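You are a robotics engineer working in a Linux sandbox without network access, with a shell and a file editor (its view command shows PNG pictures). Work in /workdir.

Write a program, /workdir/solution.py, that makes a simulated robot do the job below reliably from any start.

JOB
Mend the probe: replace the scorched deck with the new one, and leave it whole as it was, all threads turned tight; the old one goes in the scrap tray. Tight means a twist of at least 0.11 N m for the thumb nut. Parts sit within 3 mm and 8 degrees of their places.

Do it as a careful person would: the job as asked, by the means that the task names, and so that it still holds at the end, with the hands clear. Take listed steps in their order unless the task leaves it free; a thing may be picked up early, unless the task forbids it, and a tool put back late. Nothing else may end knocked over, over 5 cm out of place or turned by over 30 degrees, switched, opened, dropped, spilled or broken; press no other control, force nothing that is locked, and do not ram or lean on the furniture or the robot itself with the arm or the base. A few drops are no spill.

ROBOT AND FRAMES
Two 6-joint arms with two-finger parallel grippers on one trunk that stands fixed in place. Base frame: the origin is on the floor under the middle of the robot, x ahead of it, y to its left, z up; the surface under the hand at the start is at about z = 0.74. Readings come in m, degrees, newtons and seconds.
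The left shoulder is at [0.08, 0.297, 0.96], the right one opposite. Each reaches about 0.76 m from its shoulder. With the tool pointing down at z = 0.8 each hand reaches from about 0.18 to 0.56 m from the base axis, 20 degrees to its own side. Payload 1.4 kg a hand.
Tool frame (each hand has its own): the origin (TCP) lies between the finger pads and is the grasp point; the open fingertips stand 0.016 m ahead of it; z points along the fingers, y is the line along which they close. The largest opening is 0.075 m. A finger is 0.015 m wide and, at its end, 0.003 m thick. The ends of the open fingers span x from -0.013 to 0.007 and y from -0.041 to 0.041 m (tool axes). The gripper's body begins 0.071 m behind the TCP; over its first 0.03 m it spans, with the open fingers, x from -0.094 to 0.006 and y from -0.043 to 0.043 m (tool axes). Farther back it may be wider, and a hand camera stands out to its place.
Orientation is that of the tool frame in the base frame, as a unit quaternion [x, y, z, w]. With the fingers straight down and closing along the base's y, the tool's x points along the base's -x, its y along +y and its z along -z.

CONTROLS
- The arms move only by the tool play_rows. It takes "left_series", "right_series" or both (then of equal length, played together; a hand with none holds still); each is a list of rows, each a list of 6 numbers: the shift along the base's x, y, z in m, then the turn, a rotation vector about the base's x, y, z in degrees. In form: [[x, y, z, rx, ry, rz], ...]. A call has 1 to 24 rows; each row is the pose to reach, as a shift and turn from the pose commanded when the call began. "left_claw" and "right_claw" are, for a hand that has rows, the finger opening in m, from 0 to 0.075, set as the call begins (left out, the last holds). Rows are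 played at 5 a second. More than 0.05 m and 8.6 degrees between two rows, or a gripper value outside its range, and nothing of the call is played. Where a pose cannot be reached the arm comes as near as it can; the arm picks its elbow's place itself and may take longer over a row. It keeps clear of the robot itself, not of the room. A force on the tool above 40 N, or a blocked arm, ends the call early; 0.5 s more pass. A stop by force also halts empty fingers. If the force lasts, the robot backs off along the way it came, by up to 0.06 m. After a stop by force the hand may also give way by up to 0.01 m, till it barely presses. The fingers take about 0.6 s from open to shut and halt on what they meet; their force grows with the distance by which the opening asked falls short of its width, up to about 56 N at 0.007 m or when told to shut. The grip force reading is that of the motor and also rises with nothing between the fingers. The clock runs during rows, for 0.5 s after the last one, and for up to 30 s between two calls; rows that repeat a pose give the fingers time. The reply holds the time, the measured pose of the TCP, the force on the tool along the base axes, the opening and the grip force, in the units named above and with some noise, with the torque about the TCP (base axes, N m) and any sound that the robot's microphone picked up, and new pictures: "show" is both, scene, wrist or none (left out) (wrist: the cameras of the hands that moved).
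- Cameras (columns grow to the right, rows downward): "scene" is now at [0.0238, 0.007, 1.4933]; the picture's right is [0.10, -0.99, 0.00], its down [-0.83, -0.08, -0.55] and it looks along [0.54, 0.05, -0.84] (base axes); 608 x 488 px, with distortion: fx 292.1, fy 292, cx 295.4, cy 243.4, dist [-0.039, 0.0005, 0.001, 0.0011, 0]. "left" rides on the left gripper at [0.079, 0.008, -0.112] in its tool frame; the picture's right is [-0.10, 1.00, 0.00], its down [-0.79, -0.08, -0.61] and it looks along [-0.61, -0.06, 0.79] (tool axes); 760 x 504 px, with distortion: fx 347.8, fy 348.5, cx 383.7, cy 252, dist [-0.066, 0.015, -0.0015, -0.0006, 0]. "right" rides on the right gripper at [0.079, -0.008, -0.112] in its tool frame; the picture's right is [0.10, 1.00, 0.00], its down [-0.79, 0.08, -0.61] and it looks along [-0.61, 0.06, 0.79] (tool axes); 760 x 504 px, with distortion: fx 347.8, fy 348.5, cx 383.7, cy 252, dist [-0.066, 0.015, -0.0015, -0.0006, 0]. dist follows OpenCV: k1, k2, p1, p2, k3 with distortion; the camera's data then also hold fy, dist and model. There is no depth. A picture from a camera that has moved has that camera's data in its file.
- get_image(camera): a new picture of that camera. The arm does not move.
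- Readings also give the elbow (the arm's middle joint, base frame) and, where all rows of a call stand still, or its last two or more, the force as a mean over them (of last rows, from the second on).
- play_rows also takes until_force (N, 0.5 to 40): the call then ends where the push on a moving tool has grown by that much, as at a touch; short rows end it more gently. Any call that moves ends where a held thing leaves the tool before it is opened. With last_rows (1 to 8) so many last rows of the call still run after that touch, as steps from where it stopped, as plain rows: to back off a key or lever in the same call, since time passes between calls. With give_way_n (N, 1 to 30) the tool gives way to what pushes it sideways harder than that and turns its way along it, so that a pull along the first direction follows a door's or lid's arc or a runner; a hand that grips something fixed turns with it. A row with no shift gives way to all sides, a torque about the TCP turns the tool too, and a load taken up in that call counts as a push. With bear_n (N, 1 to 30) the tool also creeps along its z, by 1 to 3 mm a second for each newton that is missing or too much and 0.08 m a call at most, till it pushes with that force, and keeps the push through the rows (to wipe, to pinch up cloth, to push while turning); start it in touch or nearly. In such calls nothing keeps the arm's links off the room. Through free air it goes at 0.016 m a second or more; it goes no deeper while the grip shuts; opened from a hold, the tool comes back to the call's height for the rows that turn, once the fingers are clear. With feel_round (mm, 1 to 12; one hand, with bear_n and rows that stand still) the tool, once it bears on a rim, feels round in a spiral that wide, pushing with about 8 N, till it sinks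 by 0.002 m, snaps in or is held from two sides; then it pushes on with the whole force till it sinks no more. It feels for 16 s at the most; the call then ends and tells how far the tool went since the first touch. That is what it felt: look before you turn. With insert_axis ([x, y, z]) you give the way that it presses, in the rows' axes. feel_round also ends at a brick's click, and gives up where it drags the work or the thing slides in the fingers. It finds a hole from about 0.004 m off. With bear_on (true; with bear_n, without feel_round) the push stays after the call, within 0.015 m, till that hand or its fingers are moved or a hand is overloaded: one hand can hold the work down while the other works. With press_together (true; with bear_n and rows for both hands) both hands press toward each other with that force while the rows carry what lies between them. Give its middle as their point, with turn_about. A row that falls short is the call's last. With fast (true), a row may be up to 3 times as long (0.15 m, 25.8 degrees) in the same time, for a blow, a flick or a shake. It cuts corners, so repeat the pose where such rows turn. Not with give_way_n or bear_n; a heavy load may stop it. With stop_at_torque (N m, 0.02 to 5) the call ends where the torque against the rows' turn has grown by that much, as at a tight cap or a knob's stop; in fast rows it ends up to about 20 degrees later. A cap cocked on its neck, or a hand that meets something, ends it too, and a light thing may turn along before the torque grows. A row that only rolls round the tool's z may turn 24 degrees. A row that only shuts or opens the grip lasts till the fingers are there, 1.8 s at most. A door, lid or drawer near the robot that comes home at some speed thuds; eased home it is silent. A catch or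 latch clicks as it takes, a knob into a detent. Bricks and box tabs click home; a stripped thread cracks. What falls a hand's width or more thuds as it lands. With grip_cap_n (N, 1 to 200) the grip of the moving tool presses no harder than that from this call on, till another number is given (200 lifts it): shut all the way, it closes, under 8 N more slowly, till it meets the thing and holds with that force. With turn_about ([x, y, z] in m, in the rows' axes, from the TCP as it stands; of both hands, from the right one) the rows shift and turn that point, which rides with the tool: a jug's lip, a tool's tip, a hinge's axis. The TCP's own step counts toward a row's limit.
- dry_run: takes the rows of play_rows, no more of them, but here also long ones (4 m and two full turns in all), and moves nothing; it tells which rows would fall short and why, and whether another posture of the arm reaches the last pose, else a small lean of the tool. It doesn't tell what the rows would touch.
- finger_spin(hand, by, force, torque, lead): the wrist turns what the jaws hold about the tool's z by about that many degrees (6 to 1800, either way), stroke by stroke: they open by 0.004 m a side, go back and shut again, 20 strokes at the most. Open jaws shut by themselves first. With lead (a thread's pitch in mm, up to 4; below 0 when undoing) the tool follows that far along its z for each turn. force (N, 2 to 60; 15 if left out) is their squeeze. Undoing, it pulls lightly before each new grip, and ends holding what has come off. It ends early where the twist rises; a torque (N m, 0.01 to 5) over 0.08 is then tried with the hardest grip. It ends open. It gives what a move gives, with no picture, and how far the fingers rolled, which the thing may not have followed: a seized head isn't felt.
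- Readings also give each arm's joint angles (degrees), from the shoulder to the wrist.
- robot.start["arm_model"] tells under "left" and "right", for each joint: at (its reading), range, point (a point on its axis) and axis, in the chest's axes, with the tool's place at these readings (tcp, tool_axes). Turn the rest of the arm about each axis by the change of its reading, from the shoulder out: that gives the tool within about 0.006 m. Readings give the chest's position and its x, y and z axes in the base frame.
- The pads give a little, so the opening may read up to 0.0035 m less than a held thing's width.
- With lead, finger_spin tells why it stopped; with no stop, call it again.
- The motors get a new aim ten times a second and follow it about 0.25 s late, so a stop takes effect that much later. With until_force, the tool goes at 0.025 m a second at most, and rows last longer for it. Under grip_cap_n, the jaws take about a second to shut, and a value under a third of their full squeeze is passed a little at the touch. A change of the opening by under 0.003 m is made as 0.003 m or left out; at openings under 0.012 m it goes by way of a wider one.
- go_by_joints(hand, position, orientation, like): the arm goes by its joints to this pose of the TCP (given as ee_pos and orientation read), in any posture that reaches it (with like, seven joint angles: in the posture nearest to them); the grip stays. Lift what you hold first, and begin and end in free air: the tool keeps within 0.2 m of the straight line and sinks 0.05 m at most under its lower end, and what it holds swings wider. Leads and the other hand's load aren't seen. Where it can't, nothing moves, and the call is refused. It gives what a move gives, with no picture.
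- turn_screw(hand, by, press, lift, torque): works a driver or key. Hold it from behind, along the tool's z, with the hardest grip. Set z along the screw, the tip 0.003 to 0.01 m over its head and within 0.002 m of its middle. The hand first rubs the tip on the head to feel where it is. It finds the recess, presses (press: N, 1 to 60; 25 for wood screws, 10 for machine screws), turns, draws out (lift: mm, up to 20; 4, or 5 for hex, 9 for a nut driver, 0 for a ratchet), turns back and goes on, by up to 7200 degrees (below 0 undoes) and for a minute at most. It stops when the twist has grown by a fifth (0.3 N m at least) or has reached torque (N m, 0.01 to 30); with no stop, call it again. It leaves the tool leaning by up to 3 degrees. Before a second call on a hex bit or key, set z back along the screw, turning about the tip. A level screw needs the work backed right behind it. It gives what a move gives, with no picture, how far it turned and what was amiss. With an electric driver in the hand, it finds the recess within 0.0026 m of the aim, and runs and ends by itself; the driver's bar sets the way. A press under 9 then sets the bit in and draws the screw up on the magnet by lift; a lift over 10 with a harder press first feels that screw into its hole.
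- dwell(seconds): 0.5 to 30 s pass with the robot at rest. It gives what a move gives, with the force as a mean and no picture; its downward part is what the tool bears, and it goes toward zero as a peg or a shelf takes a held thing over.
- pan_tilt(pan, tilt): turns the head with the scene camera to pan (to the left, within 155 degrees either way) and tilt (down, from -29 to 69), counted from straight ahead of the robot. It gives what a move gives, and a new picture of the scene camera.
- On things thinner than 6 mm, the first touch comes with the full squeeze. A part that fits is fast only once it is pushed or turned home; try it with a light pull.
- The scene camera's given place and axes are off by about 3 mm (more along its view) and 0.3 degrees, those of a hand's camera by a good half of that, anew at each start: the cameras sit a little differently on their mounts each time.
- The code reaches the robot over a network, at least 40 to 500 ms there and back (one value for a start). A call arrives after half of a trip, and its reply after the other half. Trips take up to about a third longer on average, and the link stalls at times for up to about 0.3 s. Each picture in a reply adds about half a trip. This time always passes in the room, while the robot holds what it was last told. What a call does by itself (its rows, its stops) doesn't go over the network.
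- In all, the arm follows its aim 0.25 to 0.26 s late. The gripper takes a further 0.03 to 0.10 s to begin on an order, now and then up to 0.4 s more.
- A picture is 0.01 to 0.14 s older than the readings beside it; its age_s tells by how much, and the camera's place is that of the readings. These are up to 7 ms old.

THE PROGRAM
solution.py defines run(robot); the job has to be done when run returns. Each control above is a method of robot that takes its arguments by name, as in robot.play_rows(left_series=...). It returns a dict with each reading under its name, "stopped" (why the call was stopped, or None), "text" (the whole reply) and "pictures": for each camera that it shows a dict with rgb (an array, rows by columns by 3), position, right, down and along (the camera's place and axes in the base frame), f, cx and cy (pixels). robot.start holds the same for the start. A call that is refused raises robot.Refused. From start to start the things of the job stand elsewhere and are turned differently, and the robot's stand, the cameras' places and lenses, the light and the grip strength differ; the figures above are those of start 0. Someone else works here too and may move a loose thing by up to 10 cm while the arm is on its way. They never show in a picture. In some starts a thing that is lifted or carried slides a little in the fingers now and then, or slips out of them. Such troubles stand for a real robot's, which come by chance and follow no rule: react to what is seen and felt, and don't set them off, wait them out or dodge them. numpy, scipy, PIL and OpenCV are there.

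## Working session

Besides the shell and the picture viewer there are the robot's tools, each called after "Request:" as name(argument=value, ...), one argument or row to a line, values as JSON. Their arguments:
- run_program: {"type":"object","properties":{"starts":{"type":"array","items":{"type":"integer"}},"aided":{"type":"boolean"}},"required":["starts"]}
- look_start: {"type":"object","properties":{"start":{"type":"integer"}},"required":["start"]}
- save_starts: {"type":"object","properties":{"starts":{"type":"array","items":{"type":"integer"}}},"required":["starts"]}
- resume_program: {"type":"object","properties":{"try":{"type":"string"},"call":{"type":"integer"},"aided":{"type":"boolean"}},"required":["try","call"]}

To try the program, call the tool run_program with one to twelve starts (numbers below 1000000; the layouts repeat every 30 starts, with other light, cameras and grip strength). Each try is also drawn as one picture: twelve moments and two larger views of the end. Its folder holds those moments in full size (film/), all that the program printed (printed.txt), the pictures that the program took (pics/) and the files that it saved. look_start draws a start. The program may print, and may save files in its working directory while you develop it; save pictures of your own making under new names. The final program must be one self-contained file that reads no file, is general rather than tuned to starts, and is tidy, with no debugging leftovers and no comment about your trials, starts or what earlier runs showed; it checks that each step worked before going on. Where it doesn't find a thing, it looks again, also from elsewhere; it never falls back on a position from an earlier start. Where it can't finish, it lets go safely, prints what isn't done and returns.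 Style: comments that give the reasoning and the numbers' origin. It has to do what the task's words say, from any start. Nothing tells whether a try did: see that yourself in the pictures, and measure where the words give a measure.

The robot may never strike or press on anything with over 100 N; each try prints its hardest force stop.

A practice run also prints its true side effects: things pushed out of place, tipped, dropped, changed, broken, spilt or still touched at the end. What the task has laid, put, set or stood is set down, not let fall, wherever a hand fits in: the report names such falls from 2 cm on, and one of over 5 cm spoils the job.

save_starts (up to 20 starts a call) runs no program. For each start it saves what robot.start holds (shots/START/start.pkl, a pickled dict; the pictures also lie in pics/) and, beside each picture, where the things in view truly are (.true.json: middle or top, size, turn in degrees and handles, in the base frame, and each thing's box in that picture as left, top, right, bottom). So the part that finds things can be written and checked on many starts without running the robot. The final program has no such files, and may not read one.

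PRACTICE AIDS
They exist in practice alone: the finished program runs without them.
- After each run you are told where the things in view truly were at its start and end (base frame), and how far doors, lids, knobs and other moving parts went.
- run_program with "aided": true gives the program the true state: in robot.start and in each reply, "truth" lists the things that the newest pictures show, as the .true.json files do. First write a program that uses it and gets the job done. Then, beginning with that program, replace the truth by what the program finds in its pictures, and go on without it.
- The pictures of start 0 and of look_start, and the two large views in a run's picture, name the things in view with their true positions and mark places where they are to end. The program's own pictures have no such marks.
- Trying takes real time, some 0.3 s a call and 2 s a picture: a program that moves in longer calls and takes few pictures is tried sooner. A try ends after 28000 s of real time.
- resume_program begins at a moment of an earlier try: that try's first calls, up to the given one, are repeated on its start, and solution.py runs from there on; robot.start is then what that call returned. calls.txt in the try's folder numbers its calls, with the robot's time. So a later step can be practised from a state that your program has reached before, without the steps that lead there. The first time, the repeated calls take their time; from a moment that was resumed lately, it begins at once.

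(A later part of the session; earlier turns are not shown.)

```bash
cd /workdir; sed -n 100,127p solution.py; sed -n 376,432p solution.py; sed -n 745,751p solution.py; sed -n 1075,1168p solution.py; sed -n 1310,1380p solution.py; sed -n 1415,1575p solution.py
```

```text
    return np.stack(np.meshgrid(*axes), -1).reshape(-1, len(axes)).astype(float)


def cheapest(options, *surcharges):
    """The best of (cost, *choice), or None. Surcharges are slow to work out, so they are asked only
    of choices that can still win; they are infinite for those that are ruled out."""
    best, least = None, np.inf
    for cost, *choice in sorted(options, key=lambda option: option[0]):
        if cost >= least - 0.1:
            break
        for surcharge in surcharges:
            cost += surcharge(*choice) if cost < least else 0
        if cost < least:
            best, least = (cost, *choice), cost
    return best


# ---------------------------------------------------------------------------------------------
# Pictures and the fitting of outlines
# ---------------------------------------------------------------------------------------------

# Directions in RGB: how the inside of an outline differs from what lies outside it.
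ANY = np.zeros(3)
DARK = -unit(np.ones(3))
RED, GREEN = unit(np.array([2.0, -1, -1])), unit(np.array([-0.55, 0.80, -0.25]))
BLUE, PURPLE = unit(np.array([-0.65, -0.10, 0.75])), unit(np.array([-0.14, -0.63, 0.77]))
YELLOW = unit(np.array([0.54, 0.26, -0.80]))

    return [at(p) for p in points[peak][np.argsort(-score[peak])[:int(2 + 15 * reach)]]]


class Table:
    """Where the scene camera sees bare table: smooth, and of the tint that most of it has."""
    CELL = 0.005

    def __init__(self, view, earlier):
        self.points, colours, seen = view.from_above(AHEAD, 0.7, 0.0, self.CELL)
        colours = cv2.GaussianBlur(colours, (0, 0), 0.8)
        grey = colours.mean(-1) + 1
        tint = colours / grey[..., None]
        middle = (np.abs(self.points[..., :2] - AHEAD) < [0.13, 0.3]).all(-1)
        # Shadows dim the table by up to 40 %, but softly: under 4 % from cell to cell.
        bare = (seen & (norm(tint - np.median(tint[middle], axis=0), axis=-1) < 0.09)
                & (grey > 0.5 * np.median(grey[middle])) & (norm(np.gradient(np.log(grey)), axis=0) < 0.045))
        labels = cv2.connectedComponents(bare.astype(np.uint8), connectivity=4)[1]
        bare = (labels == np.bincount(labels[middle & bare], minlength=1).argmax()).astype(np.uint8)
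        self.map = self.CELL * (cv2.distanceTransform(bare, cv2.DIST_L2, 5)
                                - cv2.distanceTransform(1 - bare, cv2.DIST_L2, 5))
        self.eye, self.ever = view.t, self.map if earlier is None else np.maximum(self.map, earlier.ever)

    def room(self, p, ever=False):
        """How far the table is bare around a place, or has ever been; below zero, how far it is to bare table."""
        cells = np.round((p[..., :2] - self.points[0, 0, :2]) / self.CELL).astype(int).clip(0, len(self.map) - 1)
        return (self.ever if ever else self.map)[cells[..., 0], cells[..., 1]]

    def take(self, p, radius):
        self.map = np.minimum(self.map, apart(self.points, p) - radius)

    def spots(self, radius):
        points = self.points[::3, ::3].reshape(-1, 3)
        return points[self.room(points) > radius]

    def strays(self, known):
        """The places where something covers what was bare table, and is none of the known things."""
        cells, places = self.points[(self.map < 0) & (self.ever > 0.01)], []
        for thing in known:
            cells = cells[thing.gap(np.linspace(cells, cells + 0.2 * (self.eye - cells), 12)).min(0) > 0.012]
        near = apart(cells[:, None], cells) < 0.06
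        while near.sum(1).max(initial=0) > 8:  # the nut covers about twice as many cells
            patch = near[near.sum(1).argmax()]
            places.append(cells[patch].mean(0))
            near = near & ~patch
        return places


# ---------------------------------------------------------------------------------------------
# The things of the job. Sizes are measured on close pictures of them; a thing's origin is the
# middle of its underside, and a deck's x points at its key hole.
# ---------------------------------------------------------------------------------------------

BASE_TOP, KEY_TOP, ROD_TOP = 0.030, 0.094, 0.124  # above the table
WEIGHT = 4  # N, of the whole probe, by the arms' readings; single parts are too light to matter
KEY_ARM, HOLE = 17, 2.8  # mm: from the rod to the key rod; the radius of the holes for the rod




def hand_points(R, opening):
    finger = FINGER_SKIN + [0, opening / 2, 0]
    return np.vstack([BODY, finger, finger * [1, -1, 1]]) @ R.T




def anyhow(arm, pitch, twist):
    """The goal of a part for which any grip will do."""
    return 0.0


def overpitch(pitch):
    return abs(pitch - np.clip(pitch, *STEEPEST))


def grip_point(part, p, R):
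    """Where the TCP must be for the pads to meet the part, standing at p, just above the fingertips."""
    pad = MM * np.array([-4 * R[2, 0], 0, 11.5])
    lowest = (FINGER[2:5] * [1, 0, 1] @ R[2]).min()
    return np.r_[p[:2] - (R @ pad)[:2], p[2] + part.grip - lowest]


def lack(value, wanted):
    return max(wanted - value, 0)


def hindrance(arm, part, p, swing, pitch, others, opening=None):
    """The cost of having the hand on a part at p, and on its way down to it; infinite if it can't be done.
    Places are known to some millimetres only, so the cost rises steeply over the last 10 mm before each limit:
    then what is planned can still be done when the part turns out to stand a little elsewhere."""
    R = orient(arm.bearing(p) + swing, pitch)
    tcp = grip_point(part, p, R)
    q = arm.reach(tcp, R)
    if q is None or any(np.abs(q - barred).max() < rad(12) for barred in arm.barred):
        return np.inf
    way = np.array(arm.above(tcp, R, TABLE + 0.17 + part.fallen * (0.01 + part.face / 2)))
    points = way[:, None] + hand_points(R, opening or part.opening)
    to_trunk = (points[..., 0] - arm.shoulder[0] - np.where(points[..., 2] < 0.87, 0.11, 0.075)).min()
    to_things = min([thing.gap(points).min() for thing in others], default=1)
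    if to_trunk < 0 or to_things < 0.004 or arm.reach(way[-1], R) is None:
        return np.inf
    beyond = tcp + np.outer([0.003, 0.007, 0.012], unit(np.r_[tcp[:2] - arm.shoulder, 0]))
    stretch = lack(deg(arm.plane_angles(tcp, R)[2]), 40) / 25 + 1.5 * sum(arm.reach(b, R) is None for b in beyond)
    sight = np.linspace(tcp, tcp + R @ arm.eye_t, 8)
    hidden = any(thing.gap(sight).min() < 0.003 for thing in others if isinstance(thing, Part))
    return (lack(to_trunk, 0.025) / 0.004 + lack(to_things, 0.025) / 0.006 + lack(to_things, 0.01) / 0.0015
            + stretch + 3 * hidden)


# ---------------------------------------------------------------------------------------------
# The bench: what stands where, and how things are found, taken and stood somewhere
# ---------------------------------------------------------------------------------------------

class Bench:
    def __init__(self, robot):
        self.robot = robot
        self.arms = self.worker, self.helper = Arm(robot, "left"), Arm(robot, "right")
        self.worker.other, self.helper.other = self.helper, self.worker
        # The lowest deck is taken with the hand leaning back, or the rod would meet the hand's body.
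        self.old = Part("scorched deck", GREEN, 25, 10, 18, 30, 2, 30, pitch=-12)
        self.new = Part("new deck", GREEN, 25, 10, 18, 30, 2, 30, pitch=-12)
        self.decks = [Part("camera deck", PURPLE, 25, 10, 18, 48, 2, 30),
                      Part("compass deck", BLUE, 25, 10, 18, 66, 2, 30),
                      Part("radio deck", YELLOW, 25, 10, 18, 84, 2, 30)]
        self.shell = Part("shell", None, 29, 72, 72, 30, 50, 15)
        self.lid = Part("lid", RED, 29, 10, 10, 102, 2.5, 30)
        self.nut = Part("nut", None, 11.7, 14, 14, 117, 1.5, 30)
        self.probe, self.tray = Probe([self.old, *self.decks], self.shell, self.lid, self.nut), Tray()
        self.stack, self.on_table = self.probe.stack, [self.probe, self.new, self.tray]
        self.table = None

    def others(self, thing):
        return [other for other in self.on_table if other is not thing and other.p is not None
                and not (other is self.probe and thing in self.stack)]

    def holder(self, part):
        return next((arm for arm in self.arms if arm.held is part), None)

    # ----- Seeing

    def survey(self, things, pan=0):
        """With the hands out of the way, map the table and find these things by the scene camera.
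        Returns those that it does not find; it is too far off to tell the nut or the shell."""
        for arm in self.arms:
            self.rest(arm)
        view = View(self.robot.pan_tilt(pan=pan, tilt=56)["pictures"]["scene"])
        self.table, missing = Table(view, self.table), []
        for thing in things:
            fits = [Fit(view, thing.shape(marks=False), p, R, (5, 3, 0.3, 5), (4,))
                    for p, R in thing.candidates(view, AHEAD, 0.55)
                    if thing.hue is not None and -thing.radius - 0.04 < self.table.room(p) < 0.005
                    and all(apart(p, other.p) > 0.035 for other in self.others(thing))]
            fit = max(fits, key=lambda fit: fit.good, default=None)
            if fit is None or thing.merit(view, fit) < (0.5 if thing is self.tray else 0.55):
                missing.append(thing)
            else:
                thing.p, thing.R = at(fit.p), turned(yaw_of(fit.R)) if thing is self.tray else thing.R
        return missing
        self.see_held(arm, view)

    def release(self, arm, opening=None):
        part, (p, R) = arm.held, arm.carried()
        part.p, part.R = p, R if part.fallen else turned(yaw_of(R))
        arm.relax(3, opening=opening or part.opening)
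        arm.held = arm.watched = None

    def set_down(self, arm, p, heading, pitch=None, opening=None):
        """Stand the held part at p, which is just below it, and look that it stands."""
        part, (tcp, R) = arm.held, arm.holding(p, heading, pitch)
        for depth in (0.004, 0.010, 0.016):
            arm.go(tcp - depth * UP, R, step=0.006)
            if arm.p[2] > tcp[2] - depth + 0.0025:  # the arm stops short: the part stands
                break
        if arm.p[2] > tcp[2] + 0.008 and part.seen:  # one that was not seen may have slid down in the fingers
            self.table.take(p, part.radius + 0.01)
            raise Trouble(f"something lies where the {part.name} was to go")
        self.release(arm, opening)
        self.on_table.append(part)
        lift = 0.035 + 0.06 * abs(R[2, 0])  # the camera of a pitched hand is low, and would not see into the tray
        view = arm.play(arm.lead(arm.column(arm.p, arm.R, arm.p[2] + lift)), look=True)
        self.locate(arm, view, part, 0.025, p[2] - TABLE)

    def fetch(self, part, goal, limit=np.inf):
        """Get a part into a hand so that it can go on to its goal, by way of other places if need be,
        or if the grip that the goal asks for costs more than the limit where the part stands."""
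        for _ in range(10):
            arm = self.holder(part)
            if arm is not None:
                if goal(arm, *arm.held_as()) < np.inf:
                    return arm
                self.park(arm, goal)
                limit = np.inf
            p, yaw = part.p, yaw_of(part.R)
            grip = self.best_grip(part, p, yaw, goal)
            if grip is None or grip[0] > limit:
                grip = self.best_grip(part, p, yaw, anyhow)
            if grip is None:
                self.drag(part)
                continue
            _, arm, swing, pitch = grip
            R = orient(arm.bearing(p) + swing, pitch)
            self.hover(arm, part, p, R)
            if apart(part.p, p) < 0.012 and abs(wrap(yaw_of(part.R) - yaw)) < 10:  # else the choice is made anew
                self.close_on(arm, part, R, lambda view: self.locate(arm, view, part, 0.012))
        raise Trouble(f"the {part.name} can't be brought into the right grip")

    def park(self, arm, goal):
        """Stand the held part near the probe, so that it can be taken from there for its goal;
        failing that, so that it can be taken at all, and go on from there in another grip."""
        part, (pitch, twist) = arm.held, arm.held_as()
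        options = [(apart(p, self.probe.p) / 0.2 + abs(swing) / 180 + lack(self.table.room(p), 0.05) / 0.04, p, swing)
                   for p in self.free_spots(part, 0.022) if apart(p, arm.shoulder) > 0.19 for swing in SWINGS]

        def to_put(p, swing):
            return hindrance(arm, part, p, swing, pitch, self.others(part))

        def to_take(goal, p, swing):
            grip = self.best_grip(part, p, arm.bearing(p) + swing + twist, goal)
            return 0.3 * grip[0] if grip else np.inf

        best = cheapest(options, to_put, partial(to_take, goal)) or cheapest(options, to_put, partial(to_take, anyhow))
        if best is None:
            raise Trouble(f"there is no room on the table for the {part.name}")
        _, p, swing = best
        heading = arm.bearing(p) + swing
        self.see_held(arm, self.travel(arm, *arm.holding(p + 0.02 * UP, heading), look=True))
        self.set_down(arm, p, heading)

    def stand_up(self, part):
            part.p, part.landed, arm.watched = part.p + shift, None, None
            self.locate(arm, arm.go(arm.p + 0.04 * UP, step=0.008, look=True), part)

    def lay_down(self, arm):
        """Set a fallen part down as far righted as this grip allows: upright, on its side, or as it lay."""
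        part, upright = arm.held, arm.held_as()[0]
        pitches = [upright - np.sign(upright) * tilt for tilt in (0, 90, 180)]
        pitch = next((pitch for pitch in pitches if overpitch(pitch) < 15), 0)
        stands = pitch == upright
        higher = 0 if stands else part.radius - 0.005  # on its rim a part is held higher: 1 mm gives 0.4 degrees
        pitch = np.clip(pitch, *STEEPEST + np.array([-400, 400]) * higher)
        spots = self.free_spots(part, 0.022 + part.face / 4)[::5]

        def surcharge(p, swing):
            tcp, R = arm.holding(p, arm.bearing(p) + swing, pitch)
            pose = tcp + R @ arm.in_hand[0], R @ arm.in_hand[1]
            cost = self.awkward(arm, part, part.foot(*pose), swing, pitch)
            if stands or cost == np.inf:
                return cost
            grip = self.righting_grip(part, *pose)
            return cost + 0.3 * grip[0] if grip else np.inf

        best = cheapest([(apart(p, part.p) / 0.2 + abs(swing) / 180 + lack(self.table.room(p), 0.06) / 0.02,
                          p, swing) for p in spots for swing in SWINGS], surcharge)
        if best is None:
            raise Trouble(f"there is no room on the table for the {part.name}")
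        _, p, swing = best
        heading = arm.bearing(p) + swing
        self.see_held(arm, self.travel(arm, *arm.holding(p + 0.02 * UP, heading, pitch), look=True))
        self.set_down(arm, p, heading, pitch)

    # ----- Choosing

    def awkward(self, arm, part, p, swing, pitch):
        """The hindrance of a hand that may come so low that it needs bare table under its body too."""
        R = orient(arm.bearing(p) + swing, pitch)
        points = grip_point(part, p, R) + hand_points(R, part.opening)
        low = points[(points[:, 2] < TABLE + 0.04) & (apart(points, p) > 0.07)]
        return hindrance(arm, part, p, swing, pitch, self.others(part)) + 4 * (self.table.room(low) < 0).any()

    def righting_grip(self, part, p, R):
        """The cheapest (cost, arm, swing, pitch) to take a fallen part: the fingers close across its axis,
        and what a stroke can't right is a drawback for every 10 degrees."""
        foot, options = part.foot(p, R), []
        for arm in self.arms:
            along = deg(np.arctan2(R[1, 2], R[0, 2])) - arm.bearing(foot)
            for swing in SWINGS if abs(R[2, 2]) > 0.98 else wrap(along + np.array([0, 180])):
                for pitch in (*STEEPEST, 0, 27):
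                    left = overpitch(pitch_of(R.T @ orient(arm.bearing(foot) + swing, pitch)))
                    options.append((abs(swing) / 90 + left / 10 + (arm is self.helper), arm, swing, pitch))
        return cheapest(options, lambda arm, swing, pitch: self.awkward(arm, part, foot, swing, pitch))

    def best_grip(self, part, p, yaw, goal):
        """The cheapest (cost, arm, swing, pitch) to take a part that stands so. goal(arm, pitch, twist) is
        the cost of what is to be done with it then; twist is the part's yaw from the hand's heading."""
        options = [(abs(swing) / 90 + abs(pitch) / 20 + (arm is self.helper)
                    + goal(arm, pitch, wrap(yaw - arm.bearing(p) - swing)), arm, swing, pitch)
                   for arm in self.arms for swing in SWINGS for pitch in {part.pitch, *PITCHES}]

        def surcharge(arm, swing, pitch):
            tips = p + np.outer([1, -1], turned(arm.bearing(p) + swing)[:, 1]) * (part.radius + 0.03)
            cramped = np.sum(self.table.room(tips) < -0.005) * (part is not self.probe)
            return cramped + hindrance(arm, part, p, swing, pitch, self.others(part))

        return cheapest([option for option in options if option[0] < np.inf], surcharge)

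    def best_touch(self, part, shift):
        """The cheapest (cost, arm, heading, pitch) to draw a part so far with the shut fingers."""
        way = np.linspace(part.crown(), part.crown() + shift, 4)

        def surcharge(arm, heading, pitch):
            return max(hindrance(arm, part, p, heading - arm.bearing(p), pitch, self.others(part), MM) for p in way)

        return cheapest([(abs(swing) / 90 + abs(pitch) / 20 + (arm is self.helper), arm, arm.bearing(part.p) + swing,
                          pitch) for arm in self.arms for swing in SWINGS for pitch in (-20, 0, 27, 44)], surcharge)

    def way_out(self, part):
        """The cheapest (cost, shift) that brings a part to where it can be taken, and no closer to anything on
        the way. One that lies on its side goes along its axis, or it would roll from under the fingers."""
        axis = part.R[:, 2]
        spine = part.p + np.outer(np.linspace(0, part.face, 5), axis)
        directions = np.outer([1, -1], unit(axis * [1, 1, 0])) if abs(axis[2]) < 0.5 else circle(1, 0)[::2]

        def to_pass(shift):
            way = np.linspace(spine, spine + shift, 12) * [1, 1, 0] + TABLE * UP
            gaps = [other.gap(way).min(1) for other in self.others(part)]
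            return np.inf if any(gap.min() < min(gap[0], part.radius + 0.008) - 0.003 for gap in gaps) else 0

        def to_touch(shift):
            return (self.best_touch(part, shift) or [np.inf])[0]

        def to_take(shift):
            p = part.p + shift
            grip = self.righting_grip(part, p, part.R) if part.fallen else self.best_grip(part, p, 0, anyhow)
            return grip[0] if grip else np.inf

        return cheapest([(far / 0.05 + lack(self.table.room(spine[2] + far * direction), part.radius) / 0.008,
                          far * direction) for direction in directions for far in (0.03, 0.06, 0.09, 0.12, 0.15)],
                        to_pass, to_take, to_touch)

    def free_spots(self, part, gap):
        """Where the part would stand on bare table, this far from everything else, and farther from
        the two things that the hand must get at while all the rest stands about."""
        spots = self.table.spots(part.radius + 0.008)
        for other in self.others(part):
            spots = spots[other.gap(spots) > part.radius + gap + 0.03 * (other in (self.probe, self.new))]
        return spots


# ---------------------------------------------------------------------------------------------
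# The job
# ---------------------------------------------------------------------------------------------

STROKE = 108  # degrees to either side; the wrist rolls 118
UNDO, DO_UP = 1, -1  # the thread is right-handed: 0.8 mm a turn, 5 mm long
# Where the two hands meet, for a left working arm: well within both arms' reach, clear of the trunk, and
# so high that the camera under the level hand passes over the tray.
MEETING, LIFT = np.array([0.35, 0.21]), 0.1
TIGHT, TIGHTEN_TO = 0.11, 0.19  # N m; the readings scatter by 0.03, hence the margin


class Job(Bench):
    origin = spot = None  # where the probe stood, and where it is worked on
    caught = None  # a part that has slipped and hangs on top of the key rod or of the decks
    hands_together = False

    # ----- Where the probe stands

    def find_things(self):
        missing = [self.probe, self.tray, self.new]
        for pan in (0, 20, -20):
            missing = missing and self.survey(missing, pan)
        for thing in dict.fromkeys([*missing, self.probe]):  # a close look at the probe also shows the arm's errors
            self.search(thing)
        self.origin = self.probe.p = at(self.probe.p)

    def choose_spot(self):
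        """Choose the working arm and the probe's place: that arm lifts straight up over the rod only within
        0.33 m of its shoulder."""
        probe, rest = self.probe, self.others(self.probe)
        self.worker, self.helper = sorted(self.arms, key=lambda arm: apart(probe.p, arm.shoulder))
        spots = np.vstack([probe.p, self.table.spots(probe.radius + 0.012)])
        near = apart(spots, self.worker.shoulder)
        gap = np.min([thing.gap(spots) for thing in rest], axis=0)
        fit = (near > 0.22) & (near < 0.33) & (gap > probe.radius + 0.03)
        cost = apart(spots, probe.p) / 0.2 + abs(near - 0.29) / 0.08 + np.maximum(0.12 - gap, 0) / 0.02

        def bother(p):
            """What it costs to get at the new deck and the tray, with the probe standing at p."""
            origin, probe.p = probe.p, p
            grip, drop = self.best_grip(self.new, self.new.p, 0, anyhow), min(self.tray_drops().values())
            probe.p = origin
            return min(grip[0] if grip else 20, 20) + min(drop, 20)

        least = bother(None)
        best = cheapest(list(zip(cost[fit], spots[fit])), lambda p: 0.5 * (bother(p) - least))
        if best is None:
            raise Trouble("there is no free place to work on the probe")
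        self.spot = best[1]

    def move_probe(self, p):
```

```bash
cd /workdir; sed -n 1,32p solution.py; sed -n 420,460p solution.py; sed -n 1800,2078p solution.py; ls dev; ls src
```

```text
"""Mend the probe: swap the scorched deck for the new one, close the probe up tight, scrap the old deck.

The probe is a base with a threaded rod and a shorter key rod. Over them go four decks (the scorched
one lowest), a clear shell, a lid and a thumb nut.

1. Find the probe, the new deck and the tray; carry the probe to where one arm can lift straight up over it.
2. Undo the nut. Take the parts off one by one and stand each on bare table.
3. Put on the new deck, then the other parts in their old order.
4. Run the nut down and tighten it against the other hand, reading the twist in both wrists.
5. With the table clear again, stand the scorched deck in the tray. Put the probe back and take the hands away.

The arms' readings are off by more than the holes have play. So each move that matters goes by the
hand's camera, which sees the held part and its goal in one picture. Each step checks its result; if it
has failed, the program takes stock of what has slipped, been moved or fallen over, and tries it again.

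Lengths are in m and angles in degrees, unless a comment says otherwise; joint angles are in radians.
"""
from contextlib import suppress
from functools import partial

import cv2
import numpy as np
from scipy.ndimage import gaussian_filter1d
from scipy.spatial.transform import Rotation

rad, deg, norm = np.radians, np.degrees, np.linalg.norm
MM = 1e-3
TABLE = 0.74
UP = np.array([0.0, 0.0, 1.0])
AHEAD = np.array([0.48, 0.0])  # the middle of what both hands reach


        return places


# ---------------------------------------------------------------------------------------------
# The things of the job. Sizes are measured on close pictures of them; a thing's origin is the
# middle of its underside, and a deck's x points at its key hole.
# ---------------------------------------------------------------------------------------------

BASE_TOP, KEY_TOP, ROD_TOP = 0.030, 0.094, 0.124  # above the table
WEIGHT = 4  # N, of the whole probe, by the arms' readings; single parts are too light to matter
KEY_ARM, HOLE = 17, 2.8  # mm: from the rod to the key rod; the radius of the holes for the rod


def circle(radius, z):
    a = np.linspace(0, 2 * np.pi, 24, endpoint=False)
    return np.c_[radius * np.cos(a), radius * np.sin(a), 0 * a + z]


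class Part:
    """In mm: radius and face of its disc, its whole height, its underside's height in the probe, and
    the height over its underside at which the fingertips hold it. squeeze in N; pitch of the hand
    that takes it off the probe or puts it on."""

    def __init__(self, name, hue, radius, face, top, seat, grip, squeeze, pitch=0):
        self.name, self.hue, self.squeeze, self.pitch = name, hue, squeeze, pitch
        self.radius, self.face, self.top, self.seat, self.grip = np.array([radius, face, top, seat, grip]) * MM
        self.keyed = name.endswith("deck")
        self.p, self.R = None, np.eye(3)
        self.home = None  # the yaw at which it sat in the probe
        self.fallen = False  # or may have: true from when it is dropped until it is seen standing
        self.landed = None  # where it came down, until it is touched again
        self.seen = True  # in the fingers, at the last look

    @property
    def width(self):
        return 2 * self.radius

    @property
    def opening(self):
        return min(self.width + 0.02, 0.075)

        arm = self.worker
        p, R = arm.holding(at(self.probe.p), heading)
        middle = np.r_[p[:2], arm.p[2] - 0.001]
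        arm.play(arm.lead(arm.path((middle + turned(yaw) @ [0.002, 0, 0], R) for yaw in range(0, 361, 60))))

    def take_off(self, part):
        arm, heading = self.worker, self.worker.bearing(self.probe.p)
        level, self.caught = KEY_TOP if part is self.caught else part.seat, None
        part.p, R = at(self.probe.p, level), orient(heading, part.pitch)
        p = grip_point(part, part.p, R)

        def look(view):
            if part is self.old:  # soot hides its edges and its marks, so go by the base and the other decks
                self.locate(arm, view, self.probe, 0.015)
                part.p, part.R = at(self.probe.p, level), turned(self.decks[0].home)
            else:
                self.locate(arm, view, part, 0.015, level)

        look(self.travel(arm, np.r_[p[:2], max(p[2] + 0.035, TABLE + 0.15)], R, opening=part.opening, look=True))
        # Under these two lies something at least as wide, which the fingertips must not catch.
        self.close_on(arm, part, R, look, 0.002 * (part in (self.lid, self.old)))
        if part is self.lid and arm.p[2] < grip_point(part, part.p, R)[2]:
            self.release(arm)
            self.stack.append(part)
            raise Trouble("the fingers may have caught the shell too")
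        if part is not self.nut and part.home is None:
            part.home = yaw_of(part.R)
        try:
            heights = np.linspace(level + 0.008, ROD_TOP + 0.008, int((ROD_TOP - level) / 0.035) + 2)
            for height in heights:
                self.slide(height, heading, 0.008, look=True)
        except Trouble:
            if part is self.nut and arm.opening > part.width - 0.005:  # it is still on the thread
                self.slide(part.seat - 0.002, heading)
                self.release(arm)
                self.stack.append(part)
            raise

    def onto_probe(self, part):
        """The goal of a part that is to go on: held as it came off, and so turned that the wrist has room."""
        def goal(arm, pitch, twist):
            swing = 0 if part.home is None else abs(wrap(part.home - twist - arm.bearing(self.probe.p)))
            return swing / 45 if arm is self.worker and abs(pitch - part.pitch) < 5 and swing < 75 else np.inf
        return goal

    def put_on(self, part):
        arm = self.fetch(part, self.onto_probe(part), 5)  # at that cost the hand clears a thing by under 10 mm
        heading = arm.bearing(self.probe.p) if part.home is None else part.home - arm.held_as()[1]
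        # The clear shell's height is seen only to 3 mm, so it hovers higher. The top deck is level with the key rod.
        mouth, hover = (KEY_TOP, 0.006) if part is self.shell else (ROD_TOP, 0.003)
        view = self.travel(arm, *arm.holding(at(self.probe.p, ROD_TOP + 0.02), heading), look=True)
        self.see_held(arm, view)
        self.see_probe(view)
        for _ in range(6):
            for _ in range(3):
                arm.settle(*arm.holding(at(self.probe.p, mouth + hover), heading), 0.0008)
                view = arm.hold(look=True)
                self.see_held(arm, view)
                self.see_probe(view)
                if apart(part.p, self.probe.p) < 0.001:
                    break
            if self.slide(mouth - 0.007, heading) < 0.003:
                break
            self.slide(mouth + 0.01, heading, look=True)
        else:
            raise Trouble(f"the {part.name} does not go over the rod")
        if part.keyed:
            heading = part.home - arm.held_as()[1]
            for turn in (0, 4, -4, 8, -8, 12, -12):  # the key hole has 2 degrees of play each way
                self.slide(KEY_TOP + 0.003, heading + turn, 0.008)
                if self.slide(KEY_TOP - 0.007, heading + turn) < 0.003:
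                    heading += turn
                    break
            else:
                self.slide(ROD_TOP + 0.01, heading, 0.008, look=True)
                self.park(arm, self.onto_probe(part))  # on the table its key hole is looked for anew
                raise Trouble(f"the {part.name} does not take the key rod")
        height = arm.carried()[0][2] - TABLE
        for level in np.linspace(height, part.seat - 0.003, int(abs(height - part.seat) / 0.015) + 2)[1:]:
            for _ in range(3):
                if self.slide(level, heading, 0.006) < 0.006:
                    break
                self.wiggle(heading)
            else:
                raise Trouble(f"the {part.name} sticks")
        self.release(arm)
        self.stack.append(part)
        if part.keyed:
            self.key_at(yaw_of(part.R))
        view = arm.go(np.r_[arm.p[:2], max(TABLE + 0.15, arm.p[2] + 0.03)], look=True)
        if self.locate(arm, view, part, 0.012, part.seat) > 0.004:
            raise Trouble(f"the {part.name} is not down on its seat")

    def key_at(self, yaw):
        for deck in (self.new, *self.decks):
            deck.home = yaw

    def remove(self, part):
        if part in self.stack:
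            if part is self.nut:
                self.unscrew()
            self.take_off(part)
        if self.worker.held is part:
            self.park(self.worker, self.into_tray() if part is self.old else self.onto_probe(part))
            if part in self.decks:  # on the probe the rod may have hidden its key hole; now it is in plain sight
                part.home = self.worker.bearing(self.probe.p) + yaw_of(part.R) - heading_of(self.worker.R)
        if part is self.decks[0]:  # all decks sit on one key rod: take the middle one of the three yaws
            self.key_at(min((deck.home for deck in self.decks),
                            key=lambda yaw: sum(abs(wrap(deck.home - yaw)) for deck in self.decks)))

    def refit(self, part):
        if part in self.stack:  # it fell down the rod or was let go too high: take it up again
            self.take_off(part)
        self.put_on(part)

    # ----- The two decks

    def bring_near(self):
        """Stand the new deck where it can be taken for the probe, while there is still room to move."""
        goal = self.onto_probe(self.new)
        grip = self.new in self.on_table and self.best_grip(self.new, self.new.p, 0, goal)
        if not grip or grip[0] > 1.5:
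            self.park(self.fetch(self.new, anyhow), goal)

    def tray_drop(self, arm, pitch):
        """The cheapest (cost, place in the tray's frame, swing, lean) to stand the old deck in the tray.
        Pitching the hand 5 degrees more leans the deck a little, but reaches 16 mm farther."""
        def surcharge(offset, swing, lean):
            p = at(self.tray.p + self.tray.R @ offset, self.tray.floor)
            return hindrance(arm, self.old, p, swing, pitch + lean, self.others(self.old), self.old.width + 0.01)

        options = [(norm(offset) / 0.04 + abs(swing) / 90 + lean / 2, offset, swing, lean)
                   for offset in MM * lattice(range(-27, 28, 9), range(-14, 15, 7), [0])
                   for swing in SWINGS[:5] for lean in (0, 5) if not lean or pitch > 45]
        return cheapest(options, surcharge) or [np.inf]

    def tray_drops(self):
        pitches = self.old.pitch, *PITCHES
        return {(arm, pitch): self.tray_drop(arm, pitch)[0] for arm in self.arms for pitch in pitches}

    def into_tray(self):
        """The goal of the old deck: a grip that gets it into the tray nearly as well as the best one."""
        drops = self.tray_drops()

        def goal(arm, pitch, twist):
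            cost = drops[arm, min((self.old.pitch, *PITCHES), key=lambda planned: abs(planned - pitch))]
            return cost if cost < min(drops.values()) + 3 else np.inf
        return goal

    def scrap(self):
        old, tray = self.old, self.tray
        if old in self.on_table and tray.contains(old):
            return
        if min(self.tray_drops().values()) == np.inf:
            raise Lost(tray)  # out of reach as last seen: look again
        arm = self.fetch(old, self.into_tray())
        for height in (0.06, 0.035):
            _, *drop = self.tray_drop(arm, arm.held_as()[0])
            if not drop:
                raise Trouble("the scrap tray is out of reach")
            offset, swing, lean = drop
            p = at(tray.p + tray.R @ offset, tray.floor)
            heading, pitch = arm.bearing(p) + swing, arm.held_as()[0] + lean
            tcp, R = arm.holding(p + height * UP, heading, pitch)
            view = self.travel(arm, tcp, R, look=True) if height > 0.05 else arm.go(tcp, R, look=True)
            self.see_held(arm, view)
            self.locate(arm, view, tray)
        self.set_down(arm, at(tray.p + tray.R @ offset, tray.floor), heading, pitch, old.width + 0.01)
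        if not tray.contains(old):
            raise Trouble("the scorched deck is not in the tray")

    # ----- All in order

    def fell_on_rod(self, arm, part):
        """Whether a part that has left the fingers is on the rod: on its seat, or caught on the key rod."""
        p = self.probe.p
        if apart(part.p, p) < 0.01 and part.p[2] < TABLE + (ROD_TOP if part.seat > KEY_TOP else KEY_TOP) - 0.004:
            return True
        if apart(part.p, p) > 0.08 or self.nut in self.stack:  # the arm goes on by up to 0.08 m before it stops
            return False
        view = arm.travel(at(p, 0.18), orient(arm.bearing(p)), TABLE + 0.19, opening=0.075, look=True)
        for level in sorted({part.seat, max(part.seat, KEY_TOP)}):
            fit = Fit(view, part.shape(marks=False), at(p, level), np.eye(3), (2, *arm.doubt(p), 5))
            if part.merit(view, fit) > 0.58 and norm(fit.p - at(p, level)) < 0.005:  # the probe alone gives up to 0.5
                self.caught = part if level > part.seat else None
                return True
        return False

    def note_fall(self, arm):
        """Work out where a part that has left the fingers is, or else where to start looking for it."""
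        part = arm.held
        self.release(arm)
        part.R, part.fallen = turned(yaw_of(part.R)), part is not self.probe
        if part.fallen and self.fell_on_rod(arm, part):
            part.fallen = False
            self.stack.append(part)
        else:
            part.p = part.landed = at(part.p)
            self.on_table.append(part)

    def recover(self, trouble):
        """Take stock after a step has failed: what has left the fingers, and where and how things lie now."""
        lost = [trouble.thing] if isinstance(trouble, Lost) else []
        reply = self.robot.dwell(seconds=1)
        for arm in self.arms:
            arm.read(reply)
        if self.hands_together:
            self.part_hands()
        for arm in self.arms:
            part, arm.watched = arm.held, None
            if part is not None and arm.opening < part.width - 0.005:
                self.note_fall(arm)
                lost += [part] * (part in self.on_table)
            if arm.held is self.probe:
                p = arm.carried()[0]
                self.lower_probe(arm, self.spot if p[2] > TABLE + 0.03 else at(p))
            arm.rise(self.travel_height(arm))
        for thing in lost:
            self.search(self.probe if thing in self.stack else thing)
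        for part in [*self.on_table, *(arm.held for arm in self.arms if arm.held is not None)]:
            if part is self.old and self.tray.contains(part):  # there it may lie as it likes
                part.fallen = False
            if part.fallen:
                self.stand_up(part)

    def attempt(self, step, *arguments):
        """Each step starts from the state that it finds, so it can simply be tried again."""
        trouble = None
        for _ in range(6):
            try:
                if trouble is not None:
                    self.recover(trouble)
                return step(*arguments)
            except (Trouble, self.robot.Refused) as error:
                trouble = error
                print(f"Trouble: {trouble}")
        raise Trouble(str(trouble))

    def steps(self):
        upper = [*self.decks, self.shell, self.lid, self.nut]
        yield "find the probe, the new deck and the tray", self.find_things
        yield "choose a place to work", self.choose_spot
        yield "bring the probe near", self.move_probe, self.spot
        yield "measure the arm's errors", self.calibrate
        yield "look over the table", self.survey, []
        yield "lay the new deck ready", self.bring_near
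        for part in [*upper[::-1], self.old]:
            yield f"take off the {part.name}", self.remove, part
        for part in [self.new, *upper]:
            yield f"put on the {part.name}", self.refit, part
        yield "screw the nut down", self.screw_down
        yield "tighten the nut", self.tighten
        yield "put the scorched deck in the tray", self.scrap
        yield "put the probe back", self.move_probe, self.origin

    def finish(self):
        """Put down whatever is still held, and take the hands away."""
        with suppress(Trouble, self.robot.Refused):
            self.recover(None)
        for arm in self.arms * 3:
            with suppress(Trouble, self.robot.Refused):
                if arm.held is self.probe:
                    self.lower_probe(arm, self.spot)
                elif arm.held is not None:
                    self.lay_down(arm)
                self.rest(arm)


def run(robot):
    job = Job(robot)
    for task, *step in job.steps():
        try:
            job.attempt(*step)
        except Trouble as trouble:
            print(f"Not done: could not {task} ({trouble}), nor what comes after it.")
            break
    else:
        print("Done: the new deck is in, the nut is tight and the scorched deck is in the tray.")
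    job.finish()
__pycache__
arm.py
arm2.py
bg.pkl
bg.py
cam.py
cl.py
dl.sh
drv.py
dv.py
exp.py
exp2.py
fall.py
fing.py
fit.py
fl.sh
hand.py
kin.py
main.py
main_037.py
mv.py
plan.py
plan_random1.txt
plot.py
rec.py
release.py
release_032.py
release_037.py
release_041.py
release_042.py
release_044.py
release_045.py
release_064.py
s26a.pkl
s26b_0.pkl
s26b_1.pkl
s26b_10.pkl
s26b_11.pkl
s26b_12.pkl
s26b_13.pkl
s26b_14.pkl
s26b_15.pkl
s26b_16.pkl
s26b_17.pkl
s26b_18.pkl
s26b_19.pkl
s26b_2.pkl
s26b_20.pkl
s26b_21.pkl
s26b_22.pkl
s26b_23.pkl
s26b_24.pkl
s26b_25.pkl
s26b_26.pkl
s26b_27.pkl
s26b_28.pkl
s26b_29.pkl
s26b_3.pkl
s26b_4.pkl
s26b_5.pkl
s26b_6.pkl
s26b_7.pkl
s26b_8.pkl
s26b_9.pkl
s26c.pkl
s26c_cameradeck.pkl
s26c_compassdeck.pkl
s26c_probelid.pkl
s26c_probeshell.pkl
s26c_radiodeck.pkl
s26c_thumbnut.pkl
sh.py
slips.py
sm.py
solution_dev.py
src_old
st_26_air.pkl
st_26_camera.pkl
st_26_compass.pkl
st_26_lid.pkl
st_26_mid.pkl
st_26_near.pkl
st_26_new.pkl
st_26_nut.pkl
st_26_old.pkl
st_26_radio.pkl
st_26_shell.pkl
state.pkl
sub.py
t1.py
t10.py
t11.py
t12.py
t13.py
t14.py
t15.py
t2.py
t20.py
t21.py
t22.py
t23.py
t24.py
t25.py
t26.py
t3.py
t30.py
t31.py
t32.py
t33.py
t4.py
t5.py
t6.py
t7.py
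t8.py
t9.py
tdrag.py
tdrop.py
thang.py
a_base.py
b_vision.py
c_parts.py
d_arm.py
e_plan.py
f_job.py
g_job.py
```

```bash
cd /workdir; cat dev/plan.py; cat dev/release.py; sed -n 725,746p solution.py; grep -n "room(" solution.py; cat runs/066_start2076/pics/034_scene.json | head -c 300; ls runs/066_start2076/pics/*scene.png
```

```text
"""planning-only simulator: python3 dev/plan.py MODE first last [-v]   MODE: same | random"""
import os;os.environ['OMP_NUM_THREADS']=os.environ['OPENBLAS_NUM_THREADS']='1'
import sys,time,pickle,copy,io,contextlib,collections;sys.path.insert(0,'/workdir/dev')
import importlib,numpy as np,cv2
M=importlib.import_module(os.environ.get('MAIN','main'));globals().update({k:v for k,v in vars(M).items() if not k.startswith('__')})
cv2.setNumThreads(1);np.set_printoptions(precision=3,suppress=True,linewidth=200)
BG=pickle.load(open('/workdir/dev/bg.pkl','rb'));ST=pickle.load(open('/workdir/shots/0/start.pkl','rb'))
LOG=[];M.log=lambda *a:LOG.append(' '.join(map(str,a)));M.note=M.truth=lambda *a:None
class Refused(Exception): pass
class Fake:
    start=ST;Refused=Refused
    def dwell(s,seconds): return None
Arm.find_own_camera=lambda s,v:None
_read=Arm.read
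def read(s,r):
    if r is not None: _read(s,r)
def play(s,aims,opening=None,squeeze=None,fast=False,look=False):
    s.q=s.aim=np.array(aims[-1]);s.p,s.R,s.J=s.true_pose(s.q)
    if opening is not None: s.opening=opening
    s.force=np.zeros(3);return s
Arm.read=read;Arm.play=play;Arm.lead=lambda s,path,press=0:list(path[1:]);Arm.anchor=Arm.jump=lambda s,q=0:setattr(s,'aim_known',True)
def shadow(t,eye,hull,grow):
    on=eye+(hull-eye)*((eye[2]-TABLE)/(eye[2]-hull[:,2]))[:,None]
    c=np.round((on[:,:2]-t.points[0,0,:2])/t.CELL).astype(np.int32)[:,::-1];m=np.zeros(t.map.shape,np.uint8)
    cv2.fillPoly(m,[cv2.convexHull(c)],1);return cv2.dilate(m,cv2.getStructuringElement(cv2.MORPH_ELLIPSE,(2*grow+1,)*2))>0
def remap(t,bare):
    t=copy.copy(t);bare=bare.astype(np.uint8);t.map=t.CELL*(cv2.distanceTransform(bare,cv2.DIST_L2,5)-cv2.distanceTransform(1-bare,cv2.DIST_L2,5));return t
class Sim(Job):
    def __init__(s,seed,mode):
        super().__init__(Fake());s.rng=rng=np.random.default_rng(seed);s.B=B=BG[seed%30];s.moves=0;s.events=[];s.tight=[]
        s.true={s.probe:at(B['probe']),s.new:at(B['new']),s.tray:at(B['tray'])};s.new.R=turned(B['nyaw']);s.tray.R=turned(B['tyaw'])
        t=B['table'];bare=t.map>0
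        for th in s.on_table: bare|=shadow(t,B['eye'],s.hull(th),2)
        bare=cv2.morphologyEx(bare.astype(np.uint8),cv2.MORPH_CLOSE,np.ones((5,5),np.uint8))>0;s.bare=remap(t,bare)
        if mode=='random':
            for _ in range(10000):
                s.true[s.probe]=at(B['probe']+rng.normal(0,.03,2));s.new.R,s.tray.R=turned(rng.uniform(-180,180)),turned(rng.uniform(-180,180))
                for th in (s.new,s.tray): s.true[th]=at(B['probe']+rng.uniform([-.25,-.33],[.28,.2]))
                if all(s.free(th,s.true[th]) and min(apart(s.true[th],a.shoulder) for a in s.arms)<(.55 if th is s.probe else .665) and s.true[th][0]>(.33 if th is not s.new else .28) for th in s.on_table): break
        s.yaw=rng.uniform(-180,180);s.slip=rng.choice([0,.08],p=[.65,.35]);s.person=rng.choice([0,.12],p=[.6,.4])
        s.bias={a:np.r_[rng.normal(0,.008,2),0] for a in (*s.arms,None)};s.bias[None]*=.6
    def hull(s,th):
        p,th.p=th.p,s.true[th];h=th.hull();th.p=p
        return np.vstack([h,s.true[th]+circle(.029,.112)]) if th is s.probe else h
    def free(s,th,p,gap=.025):
        pts=p+(circle(th.radius,0) if th is not s.tray else (lattice([-1,0,1],[-1,0,1],[0])*np.r_[th.HALF,0])@th.R.T)
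        if (s.bare.room(pts)<.008).any(): return False
        for o in s.on_table:
            if o is not th:
                q,o.p=o.p,s.true[o];g=o.gap(pts).min();o.p=q
                if g<gap or apart(p,s.true[o])<.05: return False
        return True
    def seen(s,arm,th): return s.true[th]+s.bias[arm]+np.r_[s.rng.normal(0,.0012+.003*abs(arm.R[2,0]) if arm else .002,2),0]
    def survey(s,things,pan=0):
        for a in s.arms: s.rest(a)
        bare=s.bare.map>0
        for th in s.on_table: bare&=~shadow(s.bare,s.B['eye'],s.hull(th),1)
        s.table=remap(s.bare,bare)
        for th in things: th.p=s.seen(None,th)
        return []
    def search(s,th): th.p=s.seen(s.worker,th);th.fallen=False
    def locate(s,arm,view,th,reach=.045,floor=0.):
        if th in s.stack: th.p=at(s.probe.p,floor);th.R=turned(s.yaw) if th.home is None else turned(th.home);return 0.
        p=s.seen(arm,th)
        if apart(p,th.p)>reach+.012: raise Lost(th)
        th.p=at(p,floor);return 0.
    def jolt(s,th,far):
        for _ in range(30):
            p=s.true[th]+turned(s.rng.uniform(0,360))@[s.rng.uniform(0,far),0,0]
            if s.free(th,p,.015) and min(apart(p,a.shoulder) for a in s.arms)<.64 and p[0]>.22: s.true[th]=p;return True
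    def hover(s,arm,part,p,R):
        if part is not s.probe and s.rng.random()<s.person and s.jolt(part,.1): s.events.append('moved '+part.name);LOG.append('MOVED %s'%s.true[part])
        super().hover(arm,part,p,R)
    def audit(s,arm,part):
        """true clearance of the hand"""
        pts=arm.p-s.bias[arm]+hand_points(arm.R,part.opening if part is not s.old else part.width+.01)
        for o in s.others(part):
            q,o.p=o.p,s.true[o];g=o.gap(pts).min();o.p=q
            if g<.003: s.tight.append('%s by %s %.0f'%(part.name,o.name,g*1e3))
    def close_on(s,arm,part,R,look,higher=0.):
        for up in (.02,0):
            p=grip_point(part,part.p+higher*UP,R);arm.go(p+up*UP,R);look(arm)
        arm.go(p+.003*UP);arm.settle(grip_point(part,part.p+higher*UP,R),R,.0015);s.audit(arm,part)
        R0=arm.R;arm.R=R0@rot(rad([0,s.rng.normal(0,1),0]));arm.note_grip(part.p,part.R);arm.R=R0
        arm.held,arm.opening=part,part.width;(s.stack if part in s.stack else s.on_table).remove(part);s.moves+=1
    def see_held(s,arm,view):
        part=arm.held;part.p,part.R=arm.carried()
        if part is not s.probe and apart(part.p,s.probe.p)>.07 and part.p[2]>TABLE+.01 and s.rng.random()<s.slip:
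            s.true[part]=at(part.p)-s.bias[arm]
            if s.jolt(part,.08): arm.opening=0;s.events.append('slip '+part.name);LOG.append('SLIP %s'%s.true[part]);raise Trouble('slip')
    def set_down(s,arm,p,heading,pitch=None,opening=None):
        part=arm.held;tcp,R=arm.holding(p,heading,pitch);arm.go(tcp,R);s.audit(arm,part);s.release(arm,opening);s.on_table.append(part)
        s.true[part]=at(part.p)-s.bias[arm]+np.r_[s.rng.normal(0,.002,2),0]
        arm.play(arm.column(arm.p,arm.R,arm.p[2]+.035+.06*abs(R[2,0])));s.locate(arm,arm,part,.025,p[2]-TABLE)
    def calibrate(s):
        s.bias[s.worker]*=.4;super().calibrate()
    def see_nut(s,view): s.probe.p=s.seen(s.worker,s.probe);return 0.
    def see_probe(s,view): return 0.
    def unscrew(s):
        for sw in (-STROKE,0,STROKE): s.over_nut(sw);s.worker.go(grip_point(s.probe,s.probe.p,s.worker.R))
    screw_down=unscrew
    def take_base(s): s.helper.opening=.057
    def wring(s,a,b): s.probe.R=turned(s.rng.uniform(-180,180));return .2
    def part_hands(s): pass
    def fell_on_rod(s,arm,part): return False
    def slide(s,height,heading,step=.005,look=False): super().slide(height,heading,step,look);return 0.
    def draw(s,name):
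        im=np.where(s.table.map>0,200,90).astype(np.uint8);z=4;im=cv2.cvtColor(cv2.resize(im[::-1,::-1],None,fx=z,fy=z,interpolation=0),cv2.COLOR_GRAY2BGR)
        f=lambda p:tuple(np.round((len(s.table.map)-.5-(p[:2]-s.table.points[0,0,:2])/s.table.CELL)[::-1]*z).astype(int).tolist())
        for th in s.on_table:
            cv2.polylines(im,[cv2.convexHull(np.array([f(p) for p in th.hull()]))],True,(0,0,255),1);cv2.putText(im,th.name[:4],f(th.p+[0,.02,0]),0,.4,(255,0,0),1)
        for a in s.arms: cv2.circle(im,f(a.shoulder),6,(0,255,0),-1)
        cv2.imwrite(name,im[200:920,60:1060])
def one(args):
    seed,mode=args;LOG.clear();t0=time.process_time();J=Sim(seed,mode);res='ok';out=io.StringIO()
    with contextlib.redirect_stdout(out):
        for task,*step in J.steps():
            LOG.append('STEP '+task)
            try: J.attempt(*step)
            except Trouble as e: res='%s: %s'%(task,e);break
    tr=[l[9:] for l in out.getvalue().split('\n') if l and 'slip' not in l and 'not where' not in l]
    if '-v' in sys.argv: print('\n'.join(l for l in LOG if not l.startswith('   ')));J.draw('/workdir/pics/m.png')
    return seed,res,J.moves,tr,J.events,J.tight,time.process_time()-t0
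if __name__=='__main__':
    import multiprocessing as mp
    mode=sys.argv[1];a=[x for x in sys.argv[2:] if x!='-v'];seeds=list(map(int,a[0].split(','))) if len(a)==1 else range(int(a[0]),int(a[1]))
    with mp.Pool(2) as P: R=P.map(one,[(s,mode) for s in seeds],1)
    for seed,res,n,tr,ev,tight,t in R:
        if res!='ok': print('FAIL',seed,'L%d'%(seed%30),res,ev)
    print('ok %d of %d; grips mean %.1f max %d; cpu mean %.1f max %.0f'%(sum(r[1]=='ok' for r in R),len(R),np.mean([r[2] for r in R]),max(r[2] for r in R),np.mean([r[6] for r in R]),max(r[6] for r in R)))
    print('troubles',[(r[0],r[3][0][:40]) for r in R if r[1]=='ok' and r[3]][:25]);print('tight',[(r[0],r[5]) for r in R if r[5]][:25])
"""src/*.py -> solution.py without the dev hooks"""
import glob,re,ast
text=''.join(open(f).read() for f in sorted(glob.glob('/workdir/src/*.py')))
lines=[l for l in text.split('\n') if not re.match(r'\s*(log|note)\(',l)]
out='\n'.join(lines)
out=re.sub(r'\n{4,}','\n\n\n',out).rstrip('\n')+'\n'
ast.parse(out)
assert not re.search(r'\b(log|note|truth)\(',out.replace('np.log(','')),re.findall(r'.*\b(?:log|note|truth)\(.*',out)
open('/workdir/solution.py','w').write(out)
print(len(out.split('\n')),'lines; longest',max(map(len,out.split('\n'))))


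# ---------------------------------------------------------------------------------------------
# An arm: joint-space aims that allow for friction, and a model of where the tool truly is
# ---------------------------------------------------------------------------------------------

JOINTS = [0, 1, 3, 4, 5, 6]  # of the seven angles read, the third never moves
# Measured in free air: by how much each joint stops short of its aim, and N m per radian of lag.
LAG = rad([0.2, 0.75, 0.5, 0.55, 0.45, 0.4])
STIFFNESS = np.array([80.0, 80, 80, 10, 10, 10])
# A finger's outline as the hand's camera sees it: tool x, outward from the pad, tool z.
FINGER = MM * np.array([(6.7, 22.2, -47.9), (6.6, 7.2, -11.8), (6.5, 2.4, 15.5), (5.8, 0, 15.6),
                        (-4.4, 0, 15.6), (-16.6, 0, 2.1), (-34.5, 1, -17.8)])
# Points on the hand, to keep it off things: its body and wrist, its camera, and one finger.
BODY = MM * np.vstack([lattice([-94, -61, -27, 6], [-45, -15, 15, 45], [-71, -105, -140, -180]),
                       lattice([-95, -70], [-45, -15, 15, 45], [-51]),
                       lattice([64, 94], [-23, 0, 23], [-97, -127]), [(40, 0, -105)]])
FINGER_SKIN = np.vstack([FINGER, MM * np.array([(-4.4, 3, 15.6), (-16.6, 4, 2.1), (6.6, 5, 2), (6.6, 15, -30),
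                                                (-15, 9, -15), (-52, 4, -39), (-20, 15, -40), (7, 30, -62),
                                                (-30, 23, -55), (-60, 23, -55), (-92, 23, -55)])])


398:    def room(self, p, ever=False):
408:        return points[self.room(points) > radius]
1161:                    if thing.hue is not None and -thing.radius - 0.04 < self.table.room(p) < 0.005
1183:            if thing.fallen and self.table.room(p, ever=True) < -0.012 and apart(p, self.tray.p) > 0.07:
1362:        options = [(apart(p, self.probe.p) / 0.2 + abs(swing) / 180 + lack(self.table.room(p), 0.05) / 0.04, p, swing)
1437:        best = cheapest([(apart(p, part.p) / 0.2 + abs(swing) / 180 + lack(self.table.room(p), 0.06) / 0.02,
1453:        return hindrance(arm, part, p, swing, pitch, self.others(part)) + 4 * (self.table.room(low) < 0).any()
1476:            cramped = np.sum(self.table.room(tips) < -0.005) * (part is not self.probe)
1511:        return cheapest([(far / 0.05 + lack(self.table.room(spine[2] + far * direction), part.radius) / 0.008,
1591:                 and (self.table.room(way[apart(way, start) > 0.1]) > probe.radius).all())
{"position": [0.025, -0.0001, 1.4942], "right": [-0.0012, -1.0, 0.0], "down": [-0.8298, 0.001, -0.558], "along": [0.558, -0.0007, -0.8298], "f": 280.2, "cx": 295.4, "cy": 243.4, "fy": 280.1, "dist": [-0.039, 0.0005, 0.001, 0.0011, 0], "model": "radial", "age_s": 0.047}runs/066_start2076/pics/000_scene.png
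runs/066_start2076/pics/006_scene.png
runs/066_start2076/pics/034_scene.png
```

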